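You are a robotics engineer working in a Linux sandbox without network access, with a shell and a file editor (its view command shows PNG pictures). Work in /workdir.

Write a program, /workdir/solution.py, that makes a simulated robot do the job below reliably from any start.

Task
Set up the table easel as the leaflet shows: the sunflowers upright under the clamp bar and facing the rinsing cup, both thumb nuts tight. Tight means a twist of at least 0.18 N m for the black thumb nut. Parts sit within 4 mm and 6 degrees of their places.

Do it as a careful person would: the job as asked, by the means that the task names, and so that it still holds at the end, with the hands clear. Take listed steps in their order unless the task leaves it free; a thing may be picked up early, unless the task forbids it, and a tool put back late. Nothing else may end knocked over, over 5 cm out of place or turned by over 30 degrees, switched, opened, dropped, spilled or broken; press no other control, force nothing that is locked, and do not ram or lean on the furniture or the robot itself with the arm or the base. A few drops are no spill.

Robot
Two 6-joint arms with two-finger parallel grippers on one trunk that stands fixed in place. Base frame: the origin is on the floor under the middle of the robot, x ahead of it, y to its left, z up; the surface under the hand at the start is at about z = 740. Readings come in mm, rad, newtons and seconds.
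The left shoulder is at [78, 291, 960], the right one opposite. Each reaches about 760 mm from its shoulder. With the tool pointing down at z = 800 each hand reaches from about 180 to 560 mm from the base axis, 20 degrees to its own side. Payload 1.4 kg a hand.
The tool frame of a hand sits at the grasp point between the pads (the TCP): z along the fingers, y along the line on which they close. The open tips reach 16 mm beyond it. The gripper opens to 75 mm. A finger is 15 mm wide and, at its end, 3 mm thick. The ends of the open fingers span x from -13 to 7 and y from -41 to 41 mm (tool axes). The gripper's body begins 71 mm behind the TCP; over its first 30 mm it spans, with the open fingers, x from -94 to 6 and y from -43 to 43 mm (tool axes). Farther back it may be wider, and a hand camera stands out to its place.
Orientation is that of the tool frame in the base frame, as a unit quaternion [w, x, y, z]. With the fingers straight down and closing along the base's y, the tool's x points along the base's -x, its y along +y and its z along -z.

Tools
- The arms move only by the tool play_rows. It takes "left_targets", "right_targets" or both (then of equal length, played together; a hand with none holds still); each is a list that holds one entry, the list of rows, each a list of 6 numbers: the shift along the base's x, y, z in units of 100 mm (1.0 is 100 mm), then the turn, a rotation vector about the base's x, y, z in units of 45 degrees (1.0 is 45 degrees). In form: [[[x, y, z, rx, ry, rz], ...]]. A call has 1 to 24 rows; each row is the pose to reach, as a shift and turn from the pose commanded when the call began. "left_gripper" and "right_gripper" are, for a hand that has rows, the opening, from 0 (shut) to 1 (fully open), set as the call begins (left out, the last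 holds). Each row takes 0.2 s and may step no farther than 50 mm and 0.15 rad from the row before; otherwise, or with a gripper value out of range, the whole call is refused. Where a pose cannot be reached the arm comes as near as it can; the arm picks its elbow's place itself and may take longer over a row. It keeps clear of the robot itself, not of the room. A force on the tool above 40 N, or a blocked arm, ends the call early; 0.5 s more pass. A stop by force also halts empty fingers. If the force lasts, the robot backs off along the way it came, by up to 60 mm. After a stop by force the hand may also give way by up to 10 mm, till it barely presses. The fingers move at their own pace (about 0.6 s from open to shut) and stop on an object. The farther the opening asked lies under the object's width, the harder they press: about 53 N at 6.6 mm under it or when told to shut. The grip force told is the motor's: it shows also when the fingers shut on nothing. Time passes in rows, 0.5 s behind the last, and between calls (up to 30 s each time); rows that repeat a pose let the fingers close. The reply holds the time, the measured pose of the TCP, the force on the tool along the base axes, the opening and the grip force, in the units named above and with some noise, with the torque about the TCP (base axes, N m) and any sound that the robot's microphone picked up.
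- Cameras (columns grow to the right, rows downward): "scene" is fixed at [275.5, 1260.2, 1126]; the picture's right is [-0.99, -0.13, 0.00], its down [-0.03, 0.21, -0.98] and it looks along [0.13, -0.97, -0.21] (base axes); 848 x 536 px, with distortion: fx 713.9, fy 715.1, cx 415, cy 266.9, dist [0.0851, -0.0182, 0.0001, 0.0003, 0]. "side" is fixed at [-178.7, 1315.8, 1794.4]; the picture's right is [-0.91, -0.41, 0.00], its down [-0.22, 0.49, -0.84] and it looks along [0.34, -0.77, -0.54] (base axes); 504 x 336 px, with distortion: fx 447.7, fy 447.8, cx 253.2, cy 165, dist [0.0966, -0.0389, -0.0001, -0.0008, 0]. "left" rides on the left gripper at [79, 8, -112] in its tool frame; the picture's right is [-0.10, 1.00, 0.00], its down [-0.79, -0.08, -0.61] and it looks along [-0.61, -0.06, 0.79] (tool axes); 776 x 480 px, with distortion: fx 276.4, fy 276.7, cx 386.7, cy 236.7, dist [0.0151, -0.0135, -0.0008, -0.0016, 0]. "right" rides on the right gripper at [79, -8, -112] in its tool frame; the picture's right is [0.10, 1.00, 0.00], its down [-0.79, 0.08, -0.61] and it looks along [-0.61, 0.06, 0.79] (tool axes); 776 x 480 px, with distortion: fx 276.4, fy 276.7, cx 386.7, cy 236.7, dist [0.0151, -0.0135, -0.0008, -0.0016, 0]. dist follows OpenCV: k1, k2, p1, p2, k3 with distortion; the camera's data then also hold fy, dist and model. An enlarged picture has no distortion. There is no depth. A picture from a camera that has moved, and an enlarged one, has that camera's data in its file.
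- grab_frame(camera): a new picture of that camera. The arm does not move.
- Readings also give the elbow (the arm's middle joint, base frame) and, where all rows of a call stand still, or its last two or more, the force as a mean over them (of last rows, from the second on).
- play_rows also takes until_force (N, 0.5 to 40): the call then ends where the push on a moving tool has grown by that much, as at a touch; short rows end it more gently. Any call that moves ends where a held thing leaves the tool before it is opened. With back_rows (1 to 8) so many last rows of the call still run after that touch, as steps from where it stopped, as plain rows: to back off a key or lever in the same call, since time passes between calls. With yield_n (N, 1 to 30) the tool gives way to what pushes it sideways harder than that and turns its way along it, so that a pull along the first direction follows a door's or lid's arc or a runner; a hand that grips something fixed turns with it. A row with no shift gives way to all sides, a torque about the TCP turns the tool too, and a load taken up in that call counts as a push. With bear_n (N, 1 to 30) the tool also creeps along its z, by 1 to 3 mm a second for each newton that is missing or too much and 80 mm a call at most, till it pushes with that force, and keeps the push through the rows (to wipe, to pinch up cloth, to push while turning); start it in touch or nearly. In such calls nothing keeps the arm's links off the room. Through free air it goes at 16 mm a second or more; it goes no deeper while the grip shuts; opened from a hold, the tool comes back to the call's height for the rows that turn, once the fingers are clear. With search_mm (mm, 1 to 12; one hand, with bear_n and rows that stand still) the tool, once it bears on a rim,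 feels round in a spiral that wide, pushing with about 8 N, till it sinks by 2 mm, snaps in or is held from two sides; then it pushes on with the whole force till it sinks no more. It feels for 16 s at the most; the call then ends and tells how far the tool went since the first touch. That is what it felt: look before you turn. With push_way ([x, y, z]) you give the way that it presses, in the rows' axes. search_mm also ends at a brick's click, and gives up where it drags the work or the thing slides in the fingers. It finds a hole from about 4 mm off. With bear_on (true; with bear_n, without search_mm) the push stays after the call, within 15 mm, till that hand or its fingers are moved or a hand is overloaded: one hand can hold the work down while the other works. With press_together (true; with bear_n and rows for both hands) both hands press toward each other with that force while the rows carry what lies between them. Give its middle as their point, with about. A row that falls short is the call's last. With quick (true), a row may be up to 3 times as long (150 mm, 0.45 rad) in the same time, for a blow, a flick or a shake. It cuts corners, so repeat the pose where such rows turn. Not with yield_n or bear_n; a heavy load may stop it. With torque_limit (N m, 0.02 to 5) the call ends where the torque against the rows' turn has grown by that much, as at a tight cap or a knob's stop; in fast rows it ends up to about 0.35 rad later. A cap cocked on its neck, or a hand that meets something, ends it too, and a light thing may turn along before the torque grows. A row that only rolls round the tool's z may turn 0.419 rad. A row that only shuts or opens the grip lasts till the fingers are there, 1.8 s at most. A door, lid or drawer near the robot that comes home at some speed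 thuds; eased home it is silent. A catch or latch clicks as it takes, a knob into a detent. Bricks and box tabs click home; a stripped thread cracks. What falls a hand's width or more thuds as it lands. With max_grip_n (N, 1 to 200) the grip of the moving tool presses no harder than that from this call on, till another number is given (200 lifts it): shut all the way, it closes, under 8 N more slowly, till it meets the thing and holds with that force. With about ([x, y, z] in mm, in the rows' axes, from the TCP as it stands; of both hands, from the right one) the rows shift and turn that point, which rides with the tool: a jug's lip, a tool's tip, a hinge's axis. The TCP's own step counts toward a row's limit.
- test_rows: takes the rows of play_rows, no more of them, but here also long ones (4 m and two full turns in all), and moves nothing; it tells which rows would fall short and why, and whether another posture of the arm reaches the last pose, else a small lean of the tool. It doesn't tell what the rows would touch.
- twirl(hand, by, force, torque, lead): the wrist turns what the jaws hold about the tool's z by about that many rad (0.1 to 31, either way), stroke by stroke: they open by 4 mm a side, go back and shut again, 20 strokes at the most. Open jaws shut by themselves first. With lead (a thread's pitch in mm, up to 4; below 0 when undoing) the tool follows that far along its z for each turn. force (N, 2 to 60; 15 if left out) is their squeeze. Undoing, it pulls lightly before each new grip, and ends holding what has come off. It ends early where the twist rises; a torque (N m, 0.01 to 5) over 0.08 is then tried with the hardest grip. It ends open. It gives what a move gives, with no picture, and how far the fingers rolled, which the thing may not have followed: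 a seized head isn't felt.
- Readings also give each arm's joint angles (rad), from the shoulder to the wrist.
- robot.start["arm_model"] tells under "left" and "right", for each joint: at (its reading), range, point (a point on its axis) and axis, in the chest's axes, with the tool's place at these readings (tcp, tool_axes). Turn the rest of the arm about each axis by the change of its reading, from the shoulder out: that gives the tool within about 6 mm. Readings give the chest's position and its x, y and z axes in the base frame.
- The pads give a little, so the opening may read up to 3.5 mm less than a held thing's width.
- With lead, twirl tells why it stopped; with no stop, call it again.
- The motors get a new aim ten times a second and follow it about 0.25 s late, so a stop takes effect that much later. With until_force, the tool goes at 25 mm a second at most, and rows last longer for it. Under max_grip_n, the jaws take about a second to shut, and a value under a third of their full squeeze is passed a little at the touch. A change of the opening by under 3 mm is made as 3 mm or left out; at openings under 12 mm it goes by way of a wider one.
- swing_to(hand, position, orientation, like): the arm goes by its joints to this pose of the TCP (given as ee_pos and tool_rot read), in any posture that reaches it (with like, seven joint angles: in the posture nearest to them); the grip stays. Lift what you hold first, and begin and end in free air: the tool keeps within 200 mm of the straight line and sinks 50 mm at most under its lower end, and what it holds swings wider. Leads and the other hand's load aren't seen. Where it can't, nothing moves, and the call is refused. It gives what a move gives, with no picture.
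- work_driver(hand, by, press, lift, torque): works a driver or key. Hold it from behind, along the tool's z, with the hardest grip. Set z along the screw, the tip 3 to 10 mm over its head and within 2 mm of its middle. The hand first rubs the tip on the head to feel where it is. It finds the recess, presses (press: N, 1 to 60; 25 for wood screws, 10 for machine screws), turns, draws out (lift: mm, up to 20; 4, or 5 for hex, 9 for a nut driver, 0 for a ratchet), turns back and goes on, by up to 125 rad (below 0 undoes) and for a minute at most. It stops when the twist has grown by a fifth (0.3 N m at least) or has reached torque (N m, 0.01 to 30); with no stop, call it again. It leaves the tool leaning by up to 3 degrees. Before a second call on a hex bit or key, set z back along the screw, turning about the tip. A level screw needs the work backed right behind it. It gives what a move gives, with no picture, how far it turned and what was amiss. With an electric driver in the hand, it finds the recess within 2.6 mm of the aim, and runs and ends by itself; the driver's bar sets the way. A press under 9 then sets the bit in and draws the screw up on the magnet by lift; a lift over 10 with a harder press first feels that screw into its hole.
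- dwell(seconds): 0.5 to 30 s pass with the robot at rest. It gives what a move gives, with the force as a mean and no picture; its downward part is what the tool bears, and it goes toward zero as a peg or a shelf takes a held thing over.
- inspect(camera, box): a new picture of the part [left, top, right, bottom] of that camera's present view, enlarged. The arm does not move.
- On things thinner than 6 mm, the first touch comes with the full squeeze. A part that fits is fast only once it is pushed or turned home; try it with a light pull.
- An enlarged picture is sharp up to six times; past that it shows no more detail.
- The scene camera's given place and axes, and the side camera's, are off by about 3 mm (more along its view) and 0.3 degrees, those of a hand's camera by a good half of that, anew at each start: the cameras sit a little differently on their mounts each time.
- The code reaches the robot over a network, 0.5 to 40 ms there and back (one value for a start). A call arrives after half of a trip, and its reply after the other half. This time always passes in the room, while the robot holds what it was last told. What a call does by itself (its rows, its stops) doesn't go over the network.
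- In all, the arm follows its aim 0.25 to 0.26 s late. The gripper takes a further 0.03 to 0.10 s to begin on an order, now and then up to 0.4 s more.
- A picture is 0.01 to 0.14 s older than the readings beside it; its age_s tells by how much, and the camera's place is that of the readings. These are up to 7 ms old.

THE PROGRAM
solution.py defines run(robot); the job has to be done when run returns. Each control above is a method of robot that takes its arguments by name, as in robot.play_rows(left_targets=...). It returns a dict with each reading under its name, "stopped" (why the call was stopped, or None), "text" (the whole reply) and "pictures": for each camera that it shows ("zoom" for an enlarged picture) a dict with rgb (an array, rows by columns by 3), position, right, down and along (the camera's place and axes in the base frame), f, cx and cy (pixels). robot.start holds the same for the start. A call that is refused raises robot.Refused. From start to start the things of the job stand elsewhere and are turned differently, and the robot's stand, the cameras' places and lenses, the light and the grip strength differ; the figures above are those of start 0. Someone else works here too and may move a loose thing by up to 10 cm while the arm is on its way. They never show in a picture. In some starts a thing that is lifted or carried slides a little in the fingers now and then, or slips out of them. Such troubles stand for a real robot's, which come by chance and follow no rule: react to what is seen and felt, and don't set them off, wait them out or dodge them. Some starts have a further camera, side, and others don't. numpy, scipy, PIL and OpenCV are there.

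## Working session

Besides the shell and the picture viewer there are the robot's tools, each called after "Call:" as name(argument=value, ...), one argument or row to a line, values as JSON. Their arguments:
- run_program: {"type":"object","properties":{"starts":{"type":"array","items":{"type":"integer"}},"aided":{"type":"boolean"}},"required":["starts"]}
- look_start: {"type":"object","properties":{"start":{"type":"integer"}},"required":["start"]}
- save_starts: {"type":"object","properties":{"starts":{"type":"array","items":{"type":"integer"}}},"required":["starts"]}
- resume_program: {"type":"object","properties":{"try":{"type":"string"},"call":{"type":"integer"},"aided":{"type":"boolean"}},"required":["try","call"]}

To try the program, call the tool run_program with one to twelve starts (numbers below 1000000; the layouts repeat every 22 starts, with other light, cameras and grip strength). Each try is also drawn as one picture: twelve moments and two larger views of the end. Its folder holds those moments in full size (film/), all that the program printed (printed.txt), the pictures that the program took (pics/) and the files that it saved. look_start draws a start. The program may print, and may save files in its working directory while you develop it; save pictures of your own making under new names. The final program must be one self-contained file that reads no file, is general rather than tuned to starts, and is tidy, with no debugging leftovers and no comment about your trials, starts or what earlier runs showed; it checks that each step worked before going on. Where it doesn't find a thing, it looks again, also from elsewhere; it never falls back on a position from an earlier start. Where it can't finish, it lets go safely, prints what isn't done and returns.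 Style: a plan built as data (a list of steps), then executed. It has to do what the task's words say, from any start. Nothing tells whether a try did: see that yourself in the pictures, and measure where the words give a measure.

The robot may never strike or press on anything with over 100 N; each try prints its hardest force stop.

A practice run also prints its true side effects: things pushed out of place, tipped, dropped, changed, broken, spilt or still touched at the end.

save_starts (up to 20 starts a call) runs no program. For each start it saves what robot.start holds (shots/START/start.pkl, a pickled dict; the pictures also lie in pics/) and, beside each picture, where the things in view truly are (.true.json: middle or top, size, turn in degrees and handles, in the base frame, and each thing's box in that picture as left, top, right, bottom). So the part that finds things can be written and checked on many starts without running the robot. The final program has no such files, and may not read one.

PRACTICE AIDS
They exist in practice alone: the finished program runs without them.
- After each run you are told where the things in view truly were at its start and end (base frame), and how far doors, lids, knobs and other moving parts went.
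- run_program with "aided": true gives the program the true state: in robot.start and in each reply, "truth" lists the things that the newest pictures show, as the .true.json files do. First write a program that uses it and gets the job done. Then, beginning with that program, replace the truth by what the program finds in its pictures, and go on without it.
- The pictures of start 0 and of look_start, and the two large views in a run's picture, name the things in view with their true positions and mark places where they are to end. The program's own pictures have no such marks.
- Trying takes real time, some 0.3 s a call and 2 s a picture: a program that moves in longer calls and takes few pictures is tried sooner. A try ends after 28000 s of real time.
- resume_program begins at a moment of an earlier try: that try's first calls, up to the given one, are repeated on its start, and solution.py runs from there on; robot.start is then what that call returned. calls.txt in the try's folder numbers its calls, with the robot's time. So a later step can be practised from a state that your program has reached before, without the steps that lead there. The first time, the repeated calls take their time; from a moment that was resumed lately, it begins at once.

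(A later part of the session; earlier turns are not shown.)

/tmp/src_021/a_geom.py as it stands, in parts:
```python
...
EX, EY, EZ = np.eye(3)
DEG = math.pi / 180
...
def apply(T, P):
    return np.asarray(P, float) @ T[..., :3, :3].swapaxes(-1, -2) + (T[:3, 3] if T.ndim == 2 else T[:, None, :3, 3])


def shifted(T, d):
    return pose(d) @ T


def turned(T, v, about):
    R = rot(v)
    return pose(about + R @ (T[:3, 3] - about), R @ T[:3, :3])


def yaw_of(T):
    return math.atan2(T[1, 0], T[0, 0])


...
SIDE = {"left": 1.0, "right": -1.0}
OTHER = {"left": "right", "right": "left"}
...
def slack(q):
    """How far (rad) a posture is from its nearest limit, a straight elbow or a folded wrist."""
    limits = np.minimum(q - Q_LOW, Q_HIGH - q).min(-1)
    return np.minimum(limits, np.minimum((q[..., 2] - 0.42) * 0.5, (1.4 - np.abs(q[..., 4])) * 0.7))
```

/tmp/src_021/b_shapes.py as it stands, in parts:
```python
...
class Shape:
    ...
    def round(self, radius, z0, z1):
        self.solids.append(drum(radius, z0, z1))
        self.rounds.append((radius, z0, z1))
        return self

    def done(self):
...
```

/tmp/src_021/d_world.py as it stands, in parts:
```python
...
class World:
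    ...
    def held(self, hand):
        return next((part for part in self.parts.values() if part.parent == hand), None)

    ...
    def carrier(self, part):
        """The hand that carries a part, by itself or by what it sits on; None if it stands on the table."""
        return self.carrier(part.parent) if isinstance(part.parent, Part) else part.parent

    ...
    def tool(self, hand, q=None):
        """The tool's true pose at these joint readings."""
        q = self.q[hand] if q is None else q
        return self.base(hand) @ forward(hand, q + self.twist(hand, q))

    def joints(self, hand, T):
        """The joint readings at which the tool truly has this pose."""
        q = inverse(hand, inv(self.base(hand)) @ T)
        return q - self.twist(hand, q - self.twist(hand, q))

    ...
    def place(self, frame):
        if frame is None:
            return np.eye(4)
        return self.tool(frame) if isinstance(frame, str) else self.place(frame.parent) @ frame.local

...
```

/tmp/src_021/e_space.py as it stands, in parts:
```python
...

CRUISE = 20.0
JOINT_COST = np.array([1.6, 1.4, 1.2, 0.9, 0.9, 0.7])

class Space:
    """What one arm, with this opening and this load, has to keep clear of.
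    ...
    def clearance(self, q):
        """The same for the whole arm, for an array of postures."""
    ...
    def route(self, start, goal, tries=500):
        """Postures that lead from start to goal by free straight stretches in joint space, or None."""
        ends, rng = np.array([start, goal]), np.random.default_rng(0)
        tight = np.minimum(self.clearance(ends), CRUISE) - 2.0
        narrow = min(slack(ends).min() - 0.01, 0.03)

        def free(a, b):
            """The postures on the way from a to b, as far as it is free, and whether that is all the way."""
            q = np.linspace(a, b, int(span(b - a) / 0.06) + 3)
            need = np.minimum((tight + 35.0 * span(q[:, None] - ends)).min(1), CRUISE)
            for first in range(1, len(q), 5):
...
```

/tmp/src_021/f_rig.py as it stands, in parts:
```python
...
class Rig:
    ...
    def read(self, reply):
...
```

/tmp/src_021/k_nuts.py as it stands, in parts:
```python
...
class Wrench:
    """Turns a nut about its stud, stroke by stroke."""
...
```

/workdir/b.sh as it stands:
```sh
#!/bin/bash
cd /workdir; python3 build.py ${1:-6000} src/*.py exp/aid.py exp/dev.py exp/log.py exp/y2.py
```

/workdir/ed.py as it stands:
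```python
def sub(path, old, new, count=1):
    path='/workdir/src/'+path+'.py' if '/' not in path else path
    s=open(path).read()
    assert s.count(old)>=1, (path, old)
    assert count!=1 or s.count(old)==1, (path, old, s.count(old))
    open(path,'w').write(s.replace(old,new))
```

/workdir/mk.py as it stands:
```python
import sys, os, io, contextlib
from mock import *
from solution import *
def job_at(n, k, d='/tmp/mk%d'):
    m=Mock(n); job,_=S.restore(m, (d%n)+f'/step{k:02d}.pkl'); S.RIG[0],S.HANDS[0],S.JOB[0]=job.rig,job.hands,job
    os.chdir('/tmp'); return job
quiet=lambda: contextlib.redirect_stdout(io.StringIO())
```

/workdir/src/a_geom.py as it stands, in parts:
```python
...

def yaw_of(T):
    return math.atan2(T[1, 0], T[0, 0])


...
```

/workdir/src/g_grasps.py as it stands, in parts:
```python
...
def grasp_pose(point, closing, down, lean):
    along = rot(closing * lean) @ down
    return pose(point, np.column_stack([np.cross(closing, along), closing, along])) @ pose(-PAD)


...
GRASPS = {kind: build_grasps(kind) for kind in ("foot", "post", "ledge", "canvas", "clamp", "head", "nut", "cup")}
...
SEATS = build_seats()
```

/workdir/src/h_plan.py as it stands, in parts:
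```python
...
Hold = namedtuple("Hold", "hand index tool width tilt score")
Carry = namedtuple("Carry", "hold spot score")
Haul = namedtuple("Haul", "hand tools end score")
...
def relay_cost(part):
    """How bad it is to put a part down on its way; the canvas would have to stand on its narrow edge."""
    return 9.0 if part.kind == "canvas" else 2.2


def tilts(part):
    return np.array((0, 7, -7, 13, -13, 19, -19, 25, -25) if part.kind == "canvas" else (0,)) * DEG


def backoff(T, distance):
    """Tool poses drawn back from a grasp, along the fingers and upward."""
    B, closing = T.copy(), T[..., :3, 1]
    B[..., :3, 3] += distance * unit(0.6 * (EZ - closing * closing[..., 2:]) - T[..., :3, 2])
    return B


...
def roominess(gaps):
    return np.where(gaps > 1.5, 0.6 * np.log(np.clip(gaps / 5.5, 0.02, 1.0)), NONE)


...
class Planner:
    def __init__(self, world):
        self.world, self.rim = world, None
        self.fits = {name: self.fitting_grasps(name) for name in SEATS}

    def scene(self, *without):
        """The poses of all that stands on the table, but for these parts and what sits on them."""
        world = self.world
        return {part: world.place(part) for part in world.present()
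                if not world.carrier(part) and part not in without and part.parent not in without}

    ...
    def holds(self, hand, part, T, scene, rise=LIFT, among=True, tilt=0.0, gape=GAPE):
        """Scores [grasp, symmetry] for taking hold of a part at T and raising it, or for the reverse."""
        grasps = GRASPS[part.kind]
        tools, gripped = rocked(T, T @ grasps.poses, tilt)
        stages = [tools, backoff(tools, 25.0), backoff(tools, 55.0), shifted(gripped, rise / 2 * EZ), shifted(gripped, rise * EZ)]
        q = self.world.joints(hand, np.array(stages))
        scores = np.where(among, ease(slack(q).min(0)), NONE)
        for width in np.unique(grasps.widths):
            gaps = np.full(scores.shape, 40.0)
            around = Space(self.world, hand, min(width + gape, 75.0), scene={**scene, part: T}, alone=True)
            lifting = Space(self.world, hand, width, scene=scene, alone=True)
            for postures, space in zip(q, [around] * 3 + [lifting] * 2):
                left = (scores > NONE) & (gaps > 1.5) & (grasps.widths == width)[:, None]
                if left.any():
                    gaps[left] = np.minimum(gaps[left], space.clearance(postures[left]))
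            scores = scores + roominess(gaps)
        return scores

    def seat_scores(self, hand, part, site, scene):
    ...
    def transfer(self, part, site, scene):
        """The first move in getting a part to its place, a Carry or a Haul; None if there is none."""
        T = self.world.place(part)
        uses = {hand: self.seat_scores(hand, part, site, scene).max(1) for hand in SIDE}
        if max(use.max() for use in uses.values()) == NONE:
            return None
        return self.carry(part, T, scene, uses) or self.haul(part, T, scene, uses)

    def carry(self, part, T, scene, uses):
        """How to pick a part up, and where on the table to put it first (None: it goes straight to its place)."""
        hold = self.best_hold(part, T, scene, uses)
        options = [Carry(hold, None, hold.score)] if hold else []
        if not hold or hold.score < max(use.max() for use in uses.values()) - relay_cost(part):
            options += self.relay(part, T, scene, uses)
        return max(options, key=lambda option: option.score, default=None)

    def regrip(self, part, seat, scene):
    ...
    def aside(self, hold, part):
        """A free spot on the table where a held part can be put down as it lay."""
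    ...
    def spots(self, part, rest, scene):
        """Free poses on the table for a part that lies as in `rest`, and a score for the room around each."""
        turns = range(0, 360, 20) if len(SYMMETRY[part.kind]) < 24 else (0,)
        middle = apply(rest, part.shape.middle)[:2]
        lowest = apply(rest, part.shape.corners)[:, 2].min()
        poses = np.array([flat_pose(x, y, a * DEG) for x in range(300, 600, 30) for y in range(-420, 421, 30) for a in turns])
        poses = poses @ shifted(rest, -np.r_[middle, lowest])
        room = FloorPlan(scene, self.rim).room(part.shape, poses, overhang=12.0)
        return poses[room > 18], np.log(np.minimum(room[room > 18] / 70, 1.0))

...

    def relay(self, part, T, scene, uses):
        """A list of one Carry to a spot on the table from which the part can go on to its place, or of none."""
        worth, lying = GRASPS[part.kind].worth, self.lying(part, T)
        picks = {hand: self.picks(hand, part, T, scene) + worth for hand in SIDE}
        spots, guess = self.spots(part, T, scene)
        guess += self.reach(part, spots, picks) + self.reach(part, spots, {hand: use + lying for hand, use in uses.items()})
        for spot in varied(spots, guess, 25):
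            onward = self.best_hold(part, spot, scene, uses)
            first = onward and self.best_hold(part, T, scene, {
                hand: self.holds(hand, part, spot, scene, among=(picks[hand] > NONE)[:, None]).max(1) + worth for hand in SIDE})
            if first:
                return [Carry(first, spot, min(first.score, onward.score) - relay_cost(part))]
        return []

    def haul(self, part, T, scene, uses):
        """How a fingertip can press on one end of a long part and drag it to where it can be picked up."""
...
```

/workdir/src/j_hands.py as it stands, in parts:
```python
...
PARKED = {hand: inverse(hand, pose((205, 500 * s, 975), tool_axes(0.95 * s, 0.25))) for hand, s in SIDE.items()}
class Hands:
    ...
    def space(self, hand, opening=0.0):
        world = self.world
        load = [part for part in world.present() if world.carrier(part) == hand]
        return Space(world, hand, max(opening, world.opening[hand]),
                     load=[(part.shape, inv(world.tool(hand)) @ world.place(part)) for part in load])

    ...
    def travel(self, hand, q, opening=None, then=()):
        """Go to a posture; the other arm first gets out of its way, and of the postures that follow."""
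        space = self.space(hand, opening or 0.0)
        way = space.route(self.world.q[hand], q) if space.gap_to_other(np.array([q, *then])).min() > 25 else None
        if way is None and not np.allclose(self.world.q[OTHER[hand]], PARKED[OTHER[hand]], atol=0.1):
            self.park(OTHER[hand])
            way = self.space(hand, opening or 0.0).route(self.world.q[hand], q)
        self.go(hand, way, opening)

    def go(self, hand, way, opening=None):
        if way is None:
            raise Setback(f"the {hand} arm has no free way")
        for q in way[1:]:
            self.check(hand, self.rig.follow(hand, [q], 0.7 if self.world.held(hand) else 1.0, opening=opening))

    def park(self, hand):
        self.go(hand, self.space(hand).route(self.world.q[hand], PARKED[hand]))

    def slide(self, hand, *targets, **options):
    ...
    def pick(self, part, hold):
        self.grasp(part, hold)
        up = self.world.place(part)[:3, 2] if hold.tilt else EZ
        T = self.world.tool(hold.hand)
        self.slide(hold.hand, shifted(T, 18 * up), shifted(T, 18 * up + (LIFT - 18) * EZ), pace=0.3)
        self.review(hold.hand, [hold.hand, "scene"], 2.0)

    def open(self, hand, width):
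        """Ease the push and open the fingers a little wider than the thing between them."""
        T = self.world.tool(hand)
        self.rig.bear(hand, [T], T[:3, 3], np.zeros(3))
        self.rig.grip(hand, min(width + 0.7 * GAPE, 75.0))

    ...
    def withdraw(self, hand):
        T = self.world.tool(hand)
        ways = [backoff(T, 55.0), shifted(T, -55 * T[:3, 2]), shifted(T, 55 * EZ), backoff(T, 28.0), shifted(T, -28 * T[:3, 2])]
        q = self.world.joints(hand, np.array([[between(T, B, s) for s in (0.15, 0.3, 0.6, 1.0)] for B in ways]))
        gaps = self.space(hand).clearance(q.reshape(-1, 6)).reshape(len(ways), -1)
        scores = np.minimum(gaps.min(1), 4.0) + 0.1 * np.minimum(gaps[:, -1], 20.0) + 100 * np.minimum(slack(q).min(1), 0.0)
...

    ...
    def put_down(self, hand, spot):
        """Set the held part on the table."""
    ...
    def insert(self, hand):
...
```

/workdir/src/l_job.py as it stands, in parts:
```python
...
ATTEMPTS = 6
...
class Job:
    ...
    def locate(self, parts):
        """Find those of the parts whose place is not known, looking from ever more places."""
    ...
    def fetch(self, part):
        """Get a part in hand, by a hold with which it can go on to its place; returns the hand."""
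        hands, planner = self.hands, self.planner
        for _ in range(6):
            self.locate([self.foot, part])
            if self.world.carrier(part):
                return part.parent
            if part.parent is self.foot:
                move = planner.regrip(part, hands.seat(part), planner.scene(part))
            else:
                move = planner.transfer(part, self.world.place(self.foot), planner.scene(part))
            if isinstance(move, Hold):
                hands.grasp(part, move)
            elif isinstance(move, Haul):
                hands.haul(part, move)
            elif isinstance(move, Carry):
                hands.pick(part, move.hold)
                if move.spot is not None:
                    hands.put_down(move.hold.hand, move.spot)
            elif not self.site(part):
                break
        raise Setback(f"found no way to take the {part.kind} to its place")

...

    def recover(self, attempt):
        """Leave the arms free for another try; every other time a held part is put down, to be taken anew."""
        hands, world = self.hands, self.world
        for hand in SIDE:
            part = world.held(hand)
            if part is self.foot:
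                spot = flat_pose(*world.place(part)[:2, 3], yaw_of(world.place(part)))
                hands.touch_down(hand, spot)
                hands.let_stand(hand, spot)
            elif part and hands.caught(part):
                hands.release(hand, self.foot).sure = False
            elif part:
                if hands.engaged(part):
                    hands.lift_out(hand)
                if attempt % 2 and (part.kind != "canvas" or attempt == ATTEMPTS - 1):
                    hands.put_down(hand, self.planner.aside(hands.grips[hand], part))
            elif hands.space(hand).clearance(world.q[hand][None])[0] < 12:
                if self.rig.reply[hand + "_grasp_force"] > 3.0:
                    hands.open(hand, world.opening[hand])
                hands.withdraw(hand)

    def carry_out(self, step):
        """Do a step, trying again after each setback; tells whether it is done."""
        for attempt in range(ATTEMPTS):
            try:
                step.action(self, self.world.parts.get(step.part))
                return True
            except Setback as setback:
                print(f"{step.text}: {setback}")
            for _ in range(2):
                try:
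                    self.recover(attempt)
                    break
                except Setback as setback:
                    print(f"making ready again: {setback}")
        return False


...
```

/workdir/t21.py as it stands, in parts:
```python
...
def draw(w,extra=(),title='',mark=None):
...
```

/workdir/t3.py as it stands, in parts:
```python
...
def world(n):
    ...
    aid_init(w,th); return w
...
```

```bash
cd /workdir; cat > /tmp/d1.py <<'EOF'
import sys; sys.path.insert(0,'/workdir')
from mk import *
job=job_at(1,0); w=job.world; pl=job.planner; p=w.parts['ledge']; T=w.place(p); G=GRASPS['ledge']
P=w.parts
print(apply(T,p.shape.middle), yaw_of(T)/DEG, w.place(P['canvas'])[:3,3], yaw_of(w.place(P['canvas']))/DEG)
sc=pl.scene(p,P['post1'],P['post2'],P['foot'])
for floor in (4,12):
  for x in (-86,-96,-102):
    for side in (1,-1):
      for lean in np.array((-52,-49,-46,-42,-38,-33,-28,28,33,38,42,46,49,52))*DEG:
        g=grasp_pose(np.array([x,-11,floor+8*(abs(math.cos(lean))+abs(math.sin(lean)))]),side*EY,-EZ,side*lean); tool=T@g
        q=w.joints('right',np.array([tool,backoff(tool,25),backoff(tool,55),shifted(tool,40*EZ)]))
        if slack(q).min()>0.02:
            print(floor,x,side,round(lean/DEG),'slack %.2f'%slack(q).min(),'camera up' if tool[2,0]>0 else 'camera down',{n:Space(w,'right',70,scene={P[n]:sc[P[n]]},alone=True).clearance(q).round() for n in ('canvas','block')})
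EOF
timeout 200 python3 /tmp/d1.py
```

```text
[ 688. -363.  753.] -62.0 [ 538. -328.  746.] -93.0
4 -86 1 -52 slack 0.13 camera down {'canvas': array([-3.,  2., -0.,  7.]), 'block': array([-3., 18., 32., 37.])}
4 -86 1 -49 slack 0.09 camera down {'canvas': array([ 3.,  3., -1.,  9.]), 'block': array([ 4., 25., 33., 38.])}
4 -86 1 -46 slack 0.03 camera down {'canvas': array([ 4.,  5., -2., 11.]), 'block': array([ 4., 26., 34., 39.])}
4 -86 -1 -52 slack 0.15 camera up {'canvas': array([-19.,   2.,  -2.,   5.]), 'block': array([-19.,  -5.,  16.,   5.])}
4 -86 -1 -49 slack 0.15 camera up {'canvas': array([-13.,   4.,  -0.,   5.]), 'block': array([-13.,  -4.,  20.,  11.])}
4 -86 -1 -46 slack 0.14 camera up {'canvas': array([-7.,  3., -1.,  5.]), 'block': array([-10.,   0.,  26.,  15.])}
4 -86 -1 -42 slack 0.12 camera up {'canvas': array([1., 4., 2., 5.]), 'block': array([-9.,  7., 33., 23.])}
4 -86 -1 -38 slack 0.10 camera up {'canvas': array([4., 4., 3., 6.]), 'block': array([-8., 12., 36., 28.])}
4 -86 -1 -33 slack 0.05 camera up {'canvas': array([4., 5., 4., 7.]), 'block': array([-3., 16., 37., 30.])}
4 -96 1 -52 slack 0.14 camera down {'canvas': array([-3., -1., -0.,  4.]), 'block': array([-3., 18., 32., 35.])}
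4 -96 1 -49 slack 0.10 camera down {'canvas': array([ 4., -2., -0.,  5.]), 'block': array([ 4., 23., 33., 35.])}
4 -96 1 -46 slack 0.06 camera down {'canvas': array([ 3., -0., -1.,  6.]), 'block': array([ 4., 23., 34., 35.])}
4 -96 -1 -52 slack 0.16 camera up {'canvas': array([-19.,   1.,  -0.,   3.]), 'block': array([-19.,  -4.,  17.,   8.])}
4 -96 -1 -49 slack 0.15 camera up {'canvas': array([-13.,  -0.,  -1.,   4.]), 'block': array([-13.,  -2.,  21.,  13.])}
4 -96 -1 -46 slack 0.14 camera up {'canvas': array([-7.,  1., -2.,  4.]), 'block': array([-9.,  2., 26., 16.])}
4 -96 -1 -42 slack 0.13 camera up {'canvas': array([1., 2., 0., 5.]), 'block': array([-8.,  7., 33., 23.])}
4 -96 -1 -38 slack 0.11 camera up {'canvas': array([ 4.,  4., -0.,  4.]), 'block': array([-6., 12., 36., 28.])}
4 -96 -1 -33 slack 0.07 camera up {'canvas': array([4., 4., 3., 4.]), 'block': array([-4., 15., 37., 30.])}
4 -102 1 -52 slack 0.15 camera down {'canvas': array([-3., -0.,  1.,  1.]), 'block': array([-3., 18., 32., 32.])}
4 -102 1 -49 slack 0.11 camera down {'canvas': array([ 2., -1.,  0.,  2.]), 'block': array([ 4., 20., 33., 33.])}
4 -102 1 -46 slack 0.07 camera down {'canvas': array([ 3., -2., -0.,  3.]), 'block': array([ 4., 21., 34., 33.])}
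4 -102 -1 -52 slack 0.16 camera up {'canvas': array([-19.,  -1.,   1.,   2.]), 'block': array([-19.,  -4.,  19.,   8.])}
4 -102 -1 -49 slack 0.15 camera up {'canvas': array([-13.,  -1.,  -1.,   3.]), 'block': array([-13.,  -0.,  22.,  13.])}
4 -102 -1 -46 slack 0.15 camera up {'canvas': array([-7.,  0., -0.,  4.]), 'block': array([-8.,  2., 27., 18.])}
4 -102 -1 -42 slack 0.14 camera up {'canvas': array([ 1.,  1., -2.,  5.]), 'block': array([-7.,  7., 33., 24.])}
4 -102 -1 -38 slack 0.12 camera up {'canvas': array([3., 3., 0., 3.]), 'block': array([-7., 12., 36., 28.])}
4 -102 -1 -33 slack 0.08 camera up {'canvas': array([4., 3., 1., 4.]), 'block': array([-4., 14., 37., 30.])}
4 -102 -1 -28 slack 0.02 camera up {'canvas': array([4., 5., 3., 5.]), 'block': array([ 0., 18., 38., 29.])}
12 -86 1 -52 slack 0.12 camera down {'canvas': array([ 5.,  2., -0.,  7.]), 'block': array([ 5., 26., 40., 40.])}
12 -86 1 -49 slack 0.08 camera down {'canvas': array([ 3.,  3., -1.,  9.]), 'block': array([12., 28., 40., 40.])}
12 -86 -1 -52 slack 0.16 camera up {'canvas': array([-11.,   3.,  -2.,   5.]), 'block': array([-11.,  -1.,  22.,  11.])}
12 -86 -1 -49 slack 0.15 camera up {'canvas': array([-5.,  4., -0.,  5.]), 'block': array([-10.,   4.,  28.,  17.])}
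12 -86 -1 -46 slack 0.14 camera up {'canvas': array([ 1.,  3., -1.,  5.]), 'block': array([-7.,  7., 32., 23.])}
12 -86 -1 -42 slack 0.13 camera up {'canvas': array([5., 4., 2., 5.]), 'block': array([-8., 15., 40., 31.])}
12 -86 -1 -38 slack 0.10 camera up {'canvas': array([6., 4., 3., 6.]), 'block': array([-2., 20., 40., 36.])}
12 -86 -1 -33 slack 0.05 camera up {'canvas': array([7., 5., 4., 7.]), 'block': array([ 4., 22., 40., 38.])}
12 -96 1 -52 slack 0.13 camera down {'canvas': array([ 4., -1., -0.,  4.]), 'block': array([ 5., 26., 40., 39.])}
12 -96 1 -49 slack 0.09 camera down {'canvas': array([ 5., -2., -0.,  5.]), 'block': array([12., 28., 40., 39.])}
12 -96 1 -46 slack 0.05 camera down {'canvas': array([ 3., -0., -1.,  6.]), 'block': array([12., 28., 40., 39.])}
12 -96 -1 -52 slack 0.16 camera up {'canvas': array([-11.,   1.,  -0.,   3.]), 'block': array([-11.,   1.,  24.,  13.])}
12 -96 -1 -49 slack 0.16 camera up {'canvas': array([-5., -0., -1.,  4.]), 'block': array([-9.,  4., 28., 19.])}
12 -96 -1 -46 slack 0.15 camera up {'canvas': array([ 1.,  1., -2.,  4.]), 'block': array([-7.,  8., 34., 23.])}
12 -96 -1 -42 slack 0.14 camera up {'canvas': array([5., 2., 0., 5.]), 'block': array([-6., 15., 40., 31.])}
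12 -96 -1 -38 slack 0.11 camera up {'canvas': array([ 4.,  4., -0.,  4.]), 'block': array([-2., 19., 40., 35.])}
12 -96 -1 -33 slack 0.07 camera up {'canvas': array([4., 4., 3., 4.]), 'block': array([ 3., 21., 40., 36.])}
12 -102 1 -52 slack 0.14 camera down {'canvas': array([ 1., -0.,  1.,  1.]), 'block': array([ 5., 25., 40., 37.])}
12 -102 1 -49 slack 0.10 camera down {'canvas': array([ 2., -1.,  0.,  2.]), 'block': array([12., 25., 40., 36.])}
12 -102 1 -46 slack 0.06 camera down {'canvas': array([ 3., -2., -0.,  3.]), 'block': array([12., 25., 40., 36.])}
12 -102 -1 -52 slack 0.16 camera up {'canvas': array([-11.,  -1.,   1.,   2.]), 'block': array([-11.,   1.,  25.,  16.])}
12 -102 -1 -49 slack 0.16 camera up {'canvas': array([-5., -1., -1.,  3.]), 'block': array([-7.,  6., 29., 19.])}
12 -102 -1 -46 slack 0.15 camera up {'canvas': array([ 1.,  0., -0.,  4.]), 'block': array([-7.,  9., 34., 24.])}
12 -102 -1 -42 slack 0.14 camera up {'canvas': array([ 5.,  1., -2.,  5.]), 'block': array([-7., 15., 40., 31.])}
12 -102 -1 -38 slack 0.12 camera up {'canvas': array([3., 3., 0., 3.]), 'block': array([-2., 19., 40., 35.])}
12 -102 -1 -33 slack 0.08 camera up {'canvas': array([4., 3., 1., 4.]), 'block': array([ 2., 21., 40., 35.])}
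```

```bash
cd /workdir; cat > /tmp/e3.py <<'EOF'
import sys; sys.path.insert(0,'/workdir')
from ed import sub
sub('h_plan','Carry = namedtuple("Carry", "hold spot score")','Carry = namedtuple("Carry", "part hold spot score")')
sub('h_plan','''        return self.carry(part, T, scene, uses) or self.haul(part, T, scene, uses)
''','''        return self.carry(part, T, scene, uses) or best_of(self.clearing(part, T, scene, uses), self.haul(part, T, scene, uses))
''')
sub('h_plan','''        options = [Carry(hold, None, hold.score)] if hold else []
        if not hold or hold.score < max(use.max() for use in uses.values()) - relay_cost(part):
            options += self.relay(part, T, scene, uses)
        return max(options, key=lambda option: option.score, default=None)
''','''        straight = hold and Carry(part, hold, None, hold.score)
        if hold and hold.score > max(use.max() for use in uses.values()) - relay_cost(part):
            return straight
        return best_of(straight, next(self.relays(part, T, scene, uses), None))

    def clearing(self, part, T, scene, uses):
        """A Carry that takes one of the later parts out of this one's way."""
        names, parts = list(SEATS), self.world.parts
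        for other in sorted((parts[name] for name in names[names.index(part.name) + 1:]), key=relay_cost):
            rest = {p: place for p, place in scene.items() if p is not other}
            if other in scene and np.linalg.norm((scene[other] - T)[:3, 3]) < 400 and self.carry(part, T, rest, uses):
                for move in self.relays(other, scene[other], {**rest, part: T}, dict.fromkeys(SIDE, GRASPS[other.kind].worth)):
                    onward = self.carry(part, T, {**rest, other: move.spot}, uses)
                    if onward:
                        return move._replace(score=move.score + onward.score)
        return None
''')
sub('h_plan','''    def relay(self, part, T, scene, uses):
        """A list of one Carry to a spot on the table from which the part can go on to its place, or of none."""''','''    def relays(self, part, T, scene, uses):
        """Carries, the likeliest first, to spots on the table from which the part can go on to its place."""''')
sub('h_plan','''                return [Carry(first, spot, min(first.score, onward.score) - relay_cost(part))]
        return []
''','''                yield Carry(part, first, spot, min(first.score, onward.score) - relay_cost(part))
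''')
sub('h_plan','''def tilts(part):''','''def best_of(*moves):
    return max(filter(None, moves), key=lambda move: move.score, default=None)


def tilts(part):''')
sub('h_plan','''        middle = apply(rest, part.shape.middle)[:2]
''','''        rest = levelled(rest)
        middle = apply(rest, part.shape.middle)[:2]
''')
sub('a_geom','''def yaw_of(T):''','''def levelled(T):
    """A pose with its most upright axis set exactly upright."""
    axis = T[:3, np.abs(T[2, :3]).argmax()]
    return turned(T, np.cross(axis * np.sign(axis[2]), EZ), T[:3, 3])


def yaw_of(T):''')
sub('l_job','''                hands.pick(part, move.hold)''','''                hands.pick(move.part, move.hold)''')
sub('l_job','''            self.locate([self.foot, part])
            if self.world.carrier(part):
                return part.parent
''','''            self.locate([self.foot, part])
            for hand in SIDE:
                if self.world.held(hand) is part:
                    return hand
                if self.world.held(hand):
                    self.set_aside(hand)
''')
sub('l_job','''                    hands.put_down(hand, self.planner.aside(hands.grips[hand], part))''','''                    self.set_aside(hand)''')
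sub('l_job','''    def recover(self, attempt):''','''    def set_aside(self, hand):
        self.hands.put_down(hand, self.planner.aside(self.hands.grips[hand], self.world.held(hand)))

    def recover(self, attempt):''')
EOF
python3 /tmp/e3.py; ./b.sh 9000; export OMP_NUM_THREADS=1 OPENBLAS_NUM_THREADS=1; timeout 560 python3 mock.py 1 12;  grep -h -E "SITE|haul|put_down|grasp" /tmp/mk{1,12}/log.txt | cut -c1-220
```

```text
done | 0 setbacks []
1 577 2888 90
done | 0 setbacks []
12 588 2852 47
[2 0s 40r] SITE ([ 448. -121.  740.] 176) -> ([450. -75. 740.] -90) score -25.4 evals 39 post1:-0.6 post2:-0.7 ledge:-14.9 canvas:-1.6 clamp:-0.7 head:-1.2 nut1:-0.9 nut2:-3.3 cup:-0.2
[3 0s 40r] grasp foot <right pad [ 0.  0. 29.] z [ 0.  0. -1.] tilt 0 s -0.7>
[14 0s 41r] grasp post1 <left pad [ 0. -6. 80.] z [ 0.   0.9 -0.3] tilt 0 s -0.6>
[37 0s 41r] grasp post2 <left pad [ 0. -6. 80.] z [ 0.   0.9 -0.3] tilt 0 s -0.7>
[63 0s 69r] SITE ([450. -75. 740.] -90) -> ([450. -75. 740.] -90) score -22.7 evals 10 ledge:-14.9 canvas:-1.6 clamp:-0.7 head:-1.2 nut1:-0.9 nut2:-3.3 cup:-0.2
[63 0s 73r] grasp canvas <right pad [  0.   0. 118.] z [-0.2  0.  -1. ] tilt 7 s -0.8>
[70 0s 73r] put_down right ([300.  60. 740.] -93)
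[84 0s 74r] grasp ledge <right pad [-96. -11.  15.] z [ 0.7  0.  -0.7] tilt 0 s -2.6>
[91 0s 75r] put_down right ([409. 302. 740.] 78)
[102 0s 77r] grasp ledge <left pad [-96. -11.  15.] z [ 0.6  0.  -0.8] tilt 0 s -2.9>
[149 0s 79r] grasp canvas <right pad [-15.   0. 118.] z [-0.6  0.  -0.8] tilt 0 s -0.2>
[169 0s 80r] grasp clamp <right pad [-25. -12.  14.] z [-0.7  0.  -0.7] tilt 0 s -0.7>
[201 0s 81r] grasp head <left pad [-72.   0.  14.] z [ 0.7  0.  -0.7] tilt 0 s -1.2>
[224 0s 82r] grasp nut1 <left pad [ 0. -0. 14.] z [-0.5 -0.3 -0.8] tilt 0 s -0.9>
[390 0s 84r] grasp nut2 <left pad [ 0.  0. 14.] z [ 0.2  0.7 -0.7] tilt 0 s -1.1>
[395 0s 84r] put_down left ([300. 120. 740.] -106)
[405 0s 84r] grasp nut2 <right pad [ 0.  0. 14.] z [-0.6  0.  -0.8] tilt 0 s -0.9>
[550 0s 86r] grasp cup <left pad [ 0. -0. 35.] z [-0.6 -0.2 -0.8] tilt 0 s -0.2>
[2 0s 111r] SITE ([ 532. -132.  740.] -120) -> ([ 475. -150.  740.] -45) score -21.3 evals 36 post1:-3.7 post2:-5.3 ledge:-2.9 canvas:-2.5 clamp:-1.5 head:-1.0 nut1:-1.0 nut2:-0.9 cup:-1.0
[3 0s 111r] grasp foot <right pad [-30.   0.  31.] z [-0.3  0.  -1. ] tilt 0 s -4.1>
[14 0s 112r] grasp post1 <left pad [ 0. -4. 80.] z [0. 1. 0.] tilt 0 s -1.0>
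[19 0s 112r] put_down left ([350.  81. 747.] -129)
[30 0s 112r] grasp post1 <right pad [ 0. -6. 80.] z [ 0.   0.9 -0.3] tilt 0 s -1.5>
[52 0s 119r] haul post2 <left from [407. 135. 757.] to [400.  95. 757.] z [ 0.2 -0.1 -1. ] end ([348.  92. 747.] -75)>
[59 0s 120r] grasp post2 <left pad [ 0. -4. 80.] z [0. 1. 0.] tilt 0 s -1.0>
[64 0s 120r] put_down left ([396. 177. 747.] -155)
[73 0s 120r] grasp post2 <right pad [  0.  -5. 135.] z [ 0.   1.  -0.2] tilt 0 s -1.4>
[101 0s 125r] SITE ([ 474. -150.  740.] -45) -> ([ 474. -150.  740.] -45) score -10.8 evals 7 ledge:-2.9 canvas:-2.5 clamp:-1.5 head:-1.0 nut1:-1.0 nut2:-0.9 cup:-1.0
[101 0s 125r] grasp ledge <right pad [  0. -11.  15.] z [ 0.6  0.  -0.8] tilt 0 s -0.5>
[107 0s 126r] put_down right ([510.  71. 740.] -0)
[119 0s 127r] grasp ledge <left pad [-86. -11.  15.] z [ 0.7  0.  -0.7] tilt 0 s -0.7>
[161 0s 128r] grasp canvas <right pad [ 15.   0. 118.] z [ 0.6  0.  -0.8] tilt 13 s -2.5>
[183 0s 129r] grasp clamp <right pad [ 50. -12.  14.] z [ 0.6  0.  -0.8] tilt 0 s -1.5>
[217 0s 130r] grasp head <left pad [-72.   0.  14.] z [ 0.7  0.  -0.7] tilt 0 s -1.0>
[239 0s 131r] grasp nut1 <left pad [ 0.  0. 14.] z [-0.5  0.5 -0.7] tilt 0 s -1.0>
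[383 0s 133r] grasp nut2 <right pad [ 0. -0. 14.] z [-0.5 -0.3 -0.8] tilt 0 s -0.9>
[562 0s 134r] grasp cup <left pad [-0.  0. 43.] z [-0.2  0.8 -0.5] tilt 0 s -1.0>
```

```bash
cd /workdir; cat >> exp/log.py <<'EOF'
_tighten = Wrench.tighten
def _tighten_once(self, part):
    try: _tighten(self, part)
    except Setback as e:
        if 'get tight' not in str(e): raise
        print('making ready: NOT TIGHT'); self.hands.withdraw(min(SIDE, key=lambda h: np.linalg.norm(self.world.tool(h)[:3, 3] - self.world.place(part)[:3, 3])))
Wrench.tighten = _tighten_once
EOF
./b.sh 11000; export OMP_NUM_THREADS=1 OPENBLAS_NUM_THREADS=1; timeout 560 python3 mock.py 13 14 17 18 21; cp -r src /tmp/src_022
```

```text
done | 0 setbacks []
13 528 2680 30
done | 0 setbacks []
14 515 2554 36
GAVE UP: slide the ledge down the uprights | 6 setbacks ['slide the ledge down the uprights: the right arm has no free way', 'slide the ledge down the uprights: the right arm has no free way']
17 60 312 48
done | 0 setbacks []
18 566 2613 49
done | 0 setbacks []
21 568 2873 47
```

```bash
cd /workdir; grep -v -E "grip|settle|bear" /tmp/mk17/log.txt | tail -n 32 | cut -c1-200
```

```text
## saved over_post2 at call 46
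[46 0s 86r] align left post2 36.00 0.50
   inhand [ 0.02 -0.    1.43] [ 0.    0.03 -0.  ] foot [ 474.91 -225.08] -165.0 h 42.9 d [-0.12 -0.01] r [-0.01  0.01  0.  ] 
[48 0s 86r] sink left post2 39.00 10.00
[48 0s 86r] sink left post2 31.00 2.50
[52 0s 86r] sink left post2 0 10.00
[56 0s 86r] release left foot
   SEATED post2 [0. 0.] [60.  0.  4.] rot [ 0.  0. -0.] sd [0.68 0.68 2.  ] [0.93 0.93 0.9 ]
## saved step03 at call 59
===== [59 0s 86r] stand the easel within reach
[59 0s 90r] SITE ([ 475. -225.  740.] -165) -> ([ 475. -225.  740.] -165) score -14.5 evals 7 ledge:-3.5 canvas:-3.6 clamp:-0.6 head:-3.1 nut1:-2.9 nut2:-0.5 cup:-0.2
## saved step04 at call 59
===== [59 0s 90r] slide the ledge down the uprights
[59 0s 91r] grasp ledge <right pad [  0. -11.  15.] z [-0.5  0.  -0.9] tilt 0 s -0.5>
[59 0s 94r] park left
slide the ledge down the uprights: the right arm has no free way
[60 0s 97r] recover 0
[60 0s 97r] grasp ledge <right pad [  0. -11.  15.] z [-0.5  0.  -0.9] tilt 0 s -0.5>
slide the ledge down the uprights: the right arm has no free way
[60 0s 100r] recover 1
[60 0s 100r] grasp ledge <right pad [  0. -11.  15.] z [-0.5  0.  -0.9] tilt 0 s -0.5>
slide the ledge down the uprights: the right arm has no free way
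[60 0s 103r] recover 2
[60 0s 104r] grasp ledge <right pad [  0. -11.  15.] z [-0.5  0.  -0.9] tilt 0 s -0.5>
slide the ledge down the uprights: the right arm has no free way
[60 0s 107r] recover 3
[60 0s 107r] grasp ledge <right pad [  0. -11.  15.] z [-0.5  0.  -0.9] tilt 0 s -0.5>
slide the ledge down the uprights: the right arm has no free way
[60 0s 110r] recover 4
[60 0s 111r] grasp ledge <right pad [  0. -11.  15.] z [-0.5  0.  -0.9] tilt 0 s -0.5>
slide the ledge down the uprights: the right arm has no free way
[60 0s 114r] recover 5
```

```bash
cd /workdir; grep -E "^\[|SITE" /tmp/mk17/log.txt | head -24 | cut -c1-200; cat > /tmp/d1.py <<'EOF'
import sys; sys.path.insert(0,'/workdir')
from mk import *
from t21 import draw
job=job_at(17,4); w=job.world; pl=job.planner; H=job.hands; p=w.parts['ledge']
with quiet(): H.park('left')
m=pl.transfer(p,w.place(job.foot),pl.scene(p)); h=m.hold
sp=H.space('right',70); q=w.joints('right',backoff(w.place(p)@h.tool,55)); 
print(w.q['right']/DEG, w.tool('right').round(1), q/DEG, sp.clearance(np.array([w.q['right'],q])), slack(np.array([w.q['right'],q])))
for a,b in ((w.q['right'],PARKED['right']),(q,PARKED['right']),(w.q['right'],q)):
    for tr in (500,3000):
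        t=time.time(); r=sp.route(a,b,tr); print(tr, r and len(r), time.time()-t)
cv2.imwrite('/workdir/v.png',draw(w,mark=p))
EOF
timeout 300 python3 /tmp/d1.py
```

```text
[2 0s 84r] SITE ([ 515. -156.  740.] -111) -> ([ 475. -225.  740.] -165) score -17.7 evals 43 post1:-1.0 post2:-0.7 ledge:-3.5 canvas:-3.6 clamp:-0.6 head:-3.1 nut1:-2.9 nut2:-0.5 cup:-0.2
[2 0s 84r] move_foot <right pad [ 0.  0. 31.] z [-0.3  0.  -1. ] tilt 0 s -0.7> arr(15, 4, 4)
[3 0s 84r] grasp foot <right pad [ 0.  0. 31.] z [-0.3  0.  -1. ] tilt 0 s -0.7>
[10 0s 84r] release right None
[13 0s 84r] grasp post1 <left pad [  0.  -5. 170.] z [0.  1.  0.2] tilt 0 s -1.0>
[18 0s 84r] bring left
[18 0s 84r] park right
[22 0s 85r] station right post1 arr(3, 6)
[23 0s 85r] align left post1 36.00 0.50
[25 0s 85r] sink left post1 39.00 10.00
[25 0s 85r] sink left post1 31.00 2.50
[29 0s 85r] sink left post1 0 10.00
[33 0s 85r] release left foot
[36 0s 85r] grasp post2 <left pad [  0.  -5. 105.] z [ 0.   1.  -0.2] tilt 0 s -0.7>
[42 0s 85r] bring left
[42 0s 85r] park right
[45 0s 86r] station right post2 arr(3, 6)
[46 0s 86r] align left post2 36.00 0.50
[48 0s 86r] sink left post2 39.00 10.00
[48 0s 86r] sink left post2 31.00 2.50
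[52 0s 86r] sink left post2 0 10.00
[56 0s 86r] release left foot
[59 0s 90r] SITE ([ 475. -225.  740.] -165) -> ([ 475. -225.  740.] -165) score -14.5 evals 7 ledge:-3.5 canvas:-3.6 clamp:-0.6 head:-3.1 nut1:-2.9 nut2:-0.5 cup:-0.2
[59 0s 91r] grasp ledge <right pad [  0. -11.  15.] z [-0.5  0.  -0.9] tilt 0 s -0.5>
[-14.01   5.81 139.42  27.7    8.82 -55.4 ] [[  -0.4    0.9    0.2  308. ]
 [   0.9    0.3    0.1 -299.2]
 [   0.1    0.2   -1.   822.7]
 [   0.     0.     0.     1. ]] [ -1.26  44.68  92.32  60.87 -22.03  49.85] [33.3  17.29] [0.62 0.47]
500 2 0.017558574676513672
3000 2 0.01745462417602539
500 4 2.355212926864624
3000 4 2.3427298069000244
500 None 3.1452324390411377
3000 4 4.016660451889038
```

```bash
cd /workdir; cat > /tmp/e4.py <<'EOF'
import sys; sys.path.insert(0,'/workdir')
from ed import sub
sub('e_space','ends, rng = np.array([start, goal]), np.random.default_rng(0)','ends = np.array([start, goal])')
sub('e_space','''CRUISE = 20.0
''','''CRUISE, DICE = 20.0, np.random.default_rng(0)
''')
s=open('/workdir/src/e_space.py').read()
s=s.replace(', rng)',')').replace('rng.','DICE.'); open('/workdir/src/e_space.py','w').write(s)
sub('j_hands','''        if way is None and not np.allclose(self.world.q[OTHER[hand]], PARKED[OTHER[hand]], atol=0.1):
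            self.park(OTHER[hand])
            way = self.space(hand, opening or 0.0).route(self.world.q[hand], q)
''','''        if way is None:
            self.park(OTHER[hand])
            way = self.space(hand, opening or 0.0).route(self.world.q[hand], q, 4000)
''')
sub('j_hands','''        self.go(hand, self.space(hand).route(self.world.q[hand], PARKED[hand]))
''','''        if not np.allclose(self.world.q[hand], PARKED[hand], atol=0.1):
            self.go(hand, self.space(hand).route(self.world.q[hand], PARKED[hand], 4000))
''')
sub('h_plan','self.world, self.rim = world, None','self.world, self.rim, self.whim = world, None, 0.0')
sub('h_plan','''            scores = scores + roominess(gaps)
        return scores
''','''            scores = scores + roominess(gaps)
        return scores - DICE.uniform(0.0, self.whim, (len(scores), 1))
''')
sub('l_job','''        """Do a step, trying again after each setback; tells whether it is done."""
        for attempt in range(ATTEMPTS):
''','''        """Do a step, trying again after each setback, with ever more varied grasps; tells whether it is done."""
        for attempt in range(ATTEMPTS):
            self.planner.whim = 0.8 * max(attempt - 1, 0)
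''')
EOF
python3 /tmp/e4.py; grep -n "DICE\|rng" src/e_space.py | cut -c1-170; ./b.sh 11000; export OMP_NUM_THREADS=1 OPENBLAS_NUM_THREADS=1; timeout 560 python3 mock.py 17 2 6 16; cp -r src/* /tmp/src_022/
```

```text
3:CRUISE, DICE = 20.0, np.random.default_rng(0)
95:            grow(tree, self.near(tree[DICE.integers(count)][-1]))
104:        if DICE.random() < 0.35:
105:            return np.clip(q + DICE.normal(0, 0.6, 6) / JOINT_COST, Q_LOW, Q_HIGH)
107:        shift = DICE.normal(50 * EZ - 40 * T[:3, 2], 70) * DICE.uniform(0.4, 1.6)
108:        return inverse(self.hand, shifted(turned(T, DICE.normal(0, 0.5) * DICE.random() * EZ, T[:3, 3]), shift))
125:            corner = way[k] + DICE.uniform(0.2, 0.5) * ((way[k - 1] + way[k + 1]) / 2 - way[k])
done | 0 setbacks []
17 558 2862 41
done | 0 setbacks []
2 549 2645 33
done | 0 setbacks []
6 591 2938 37
done | 0 setbacks []
16 521 2639 38
```

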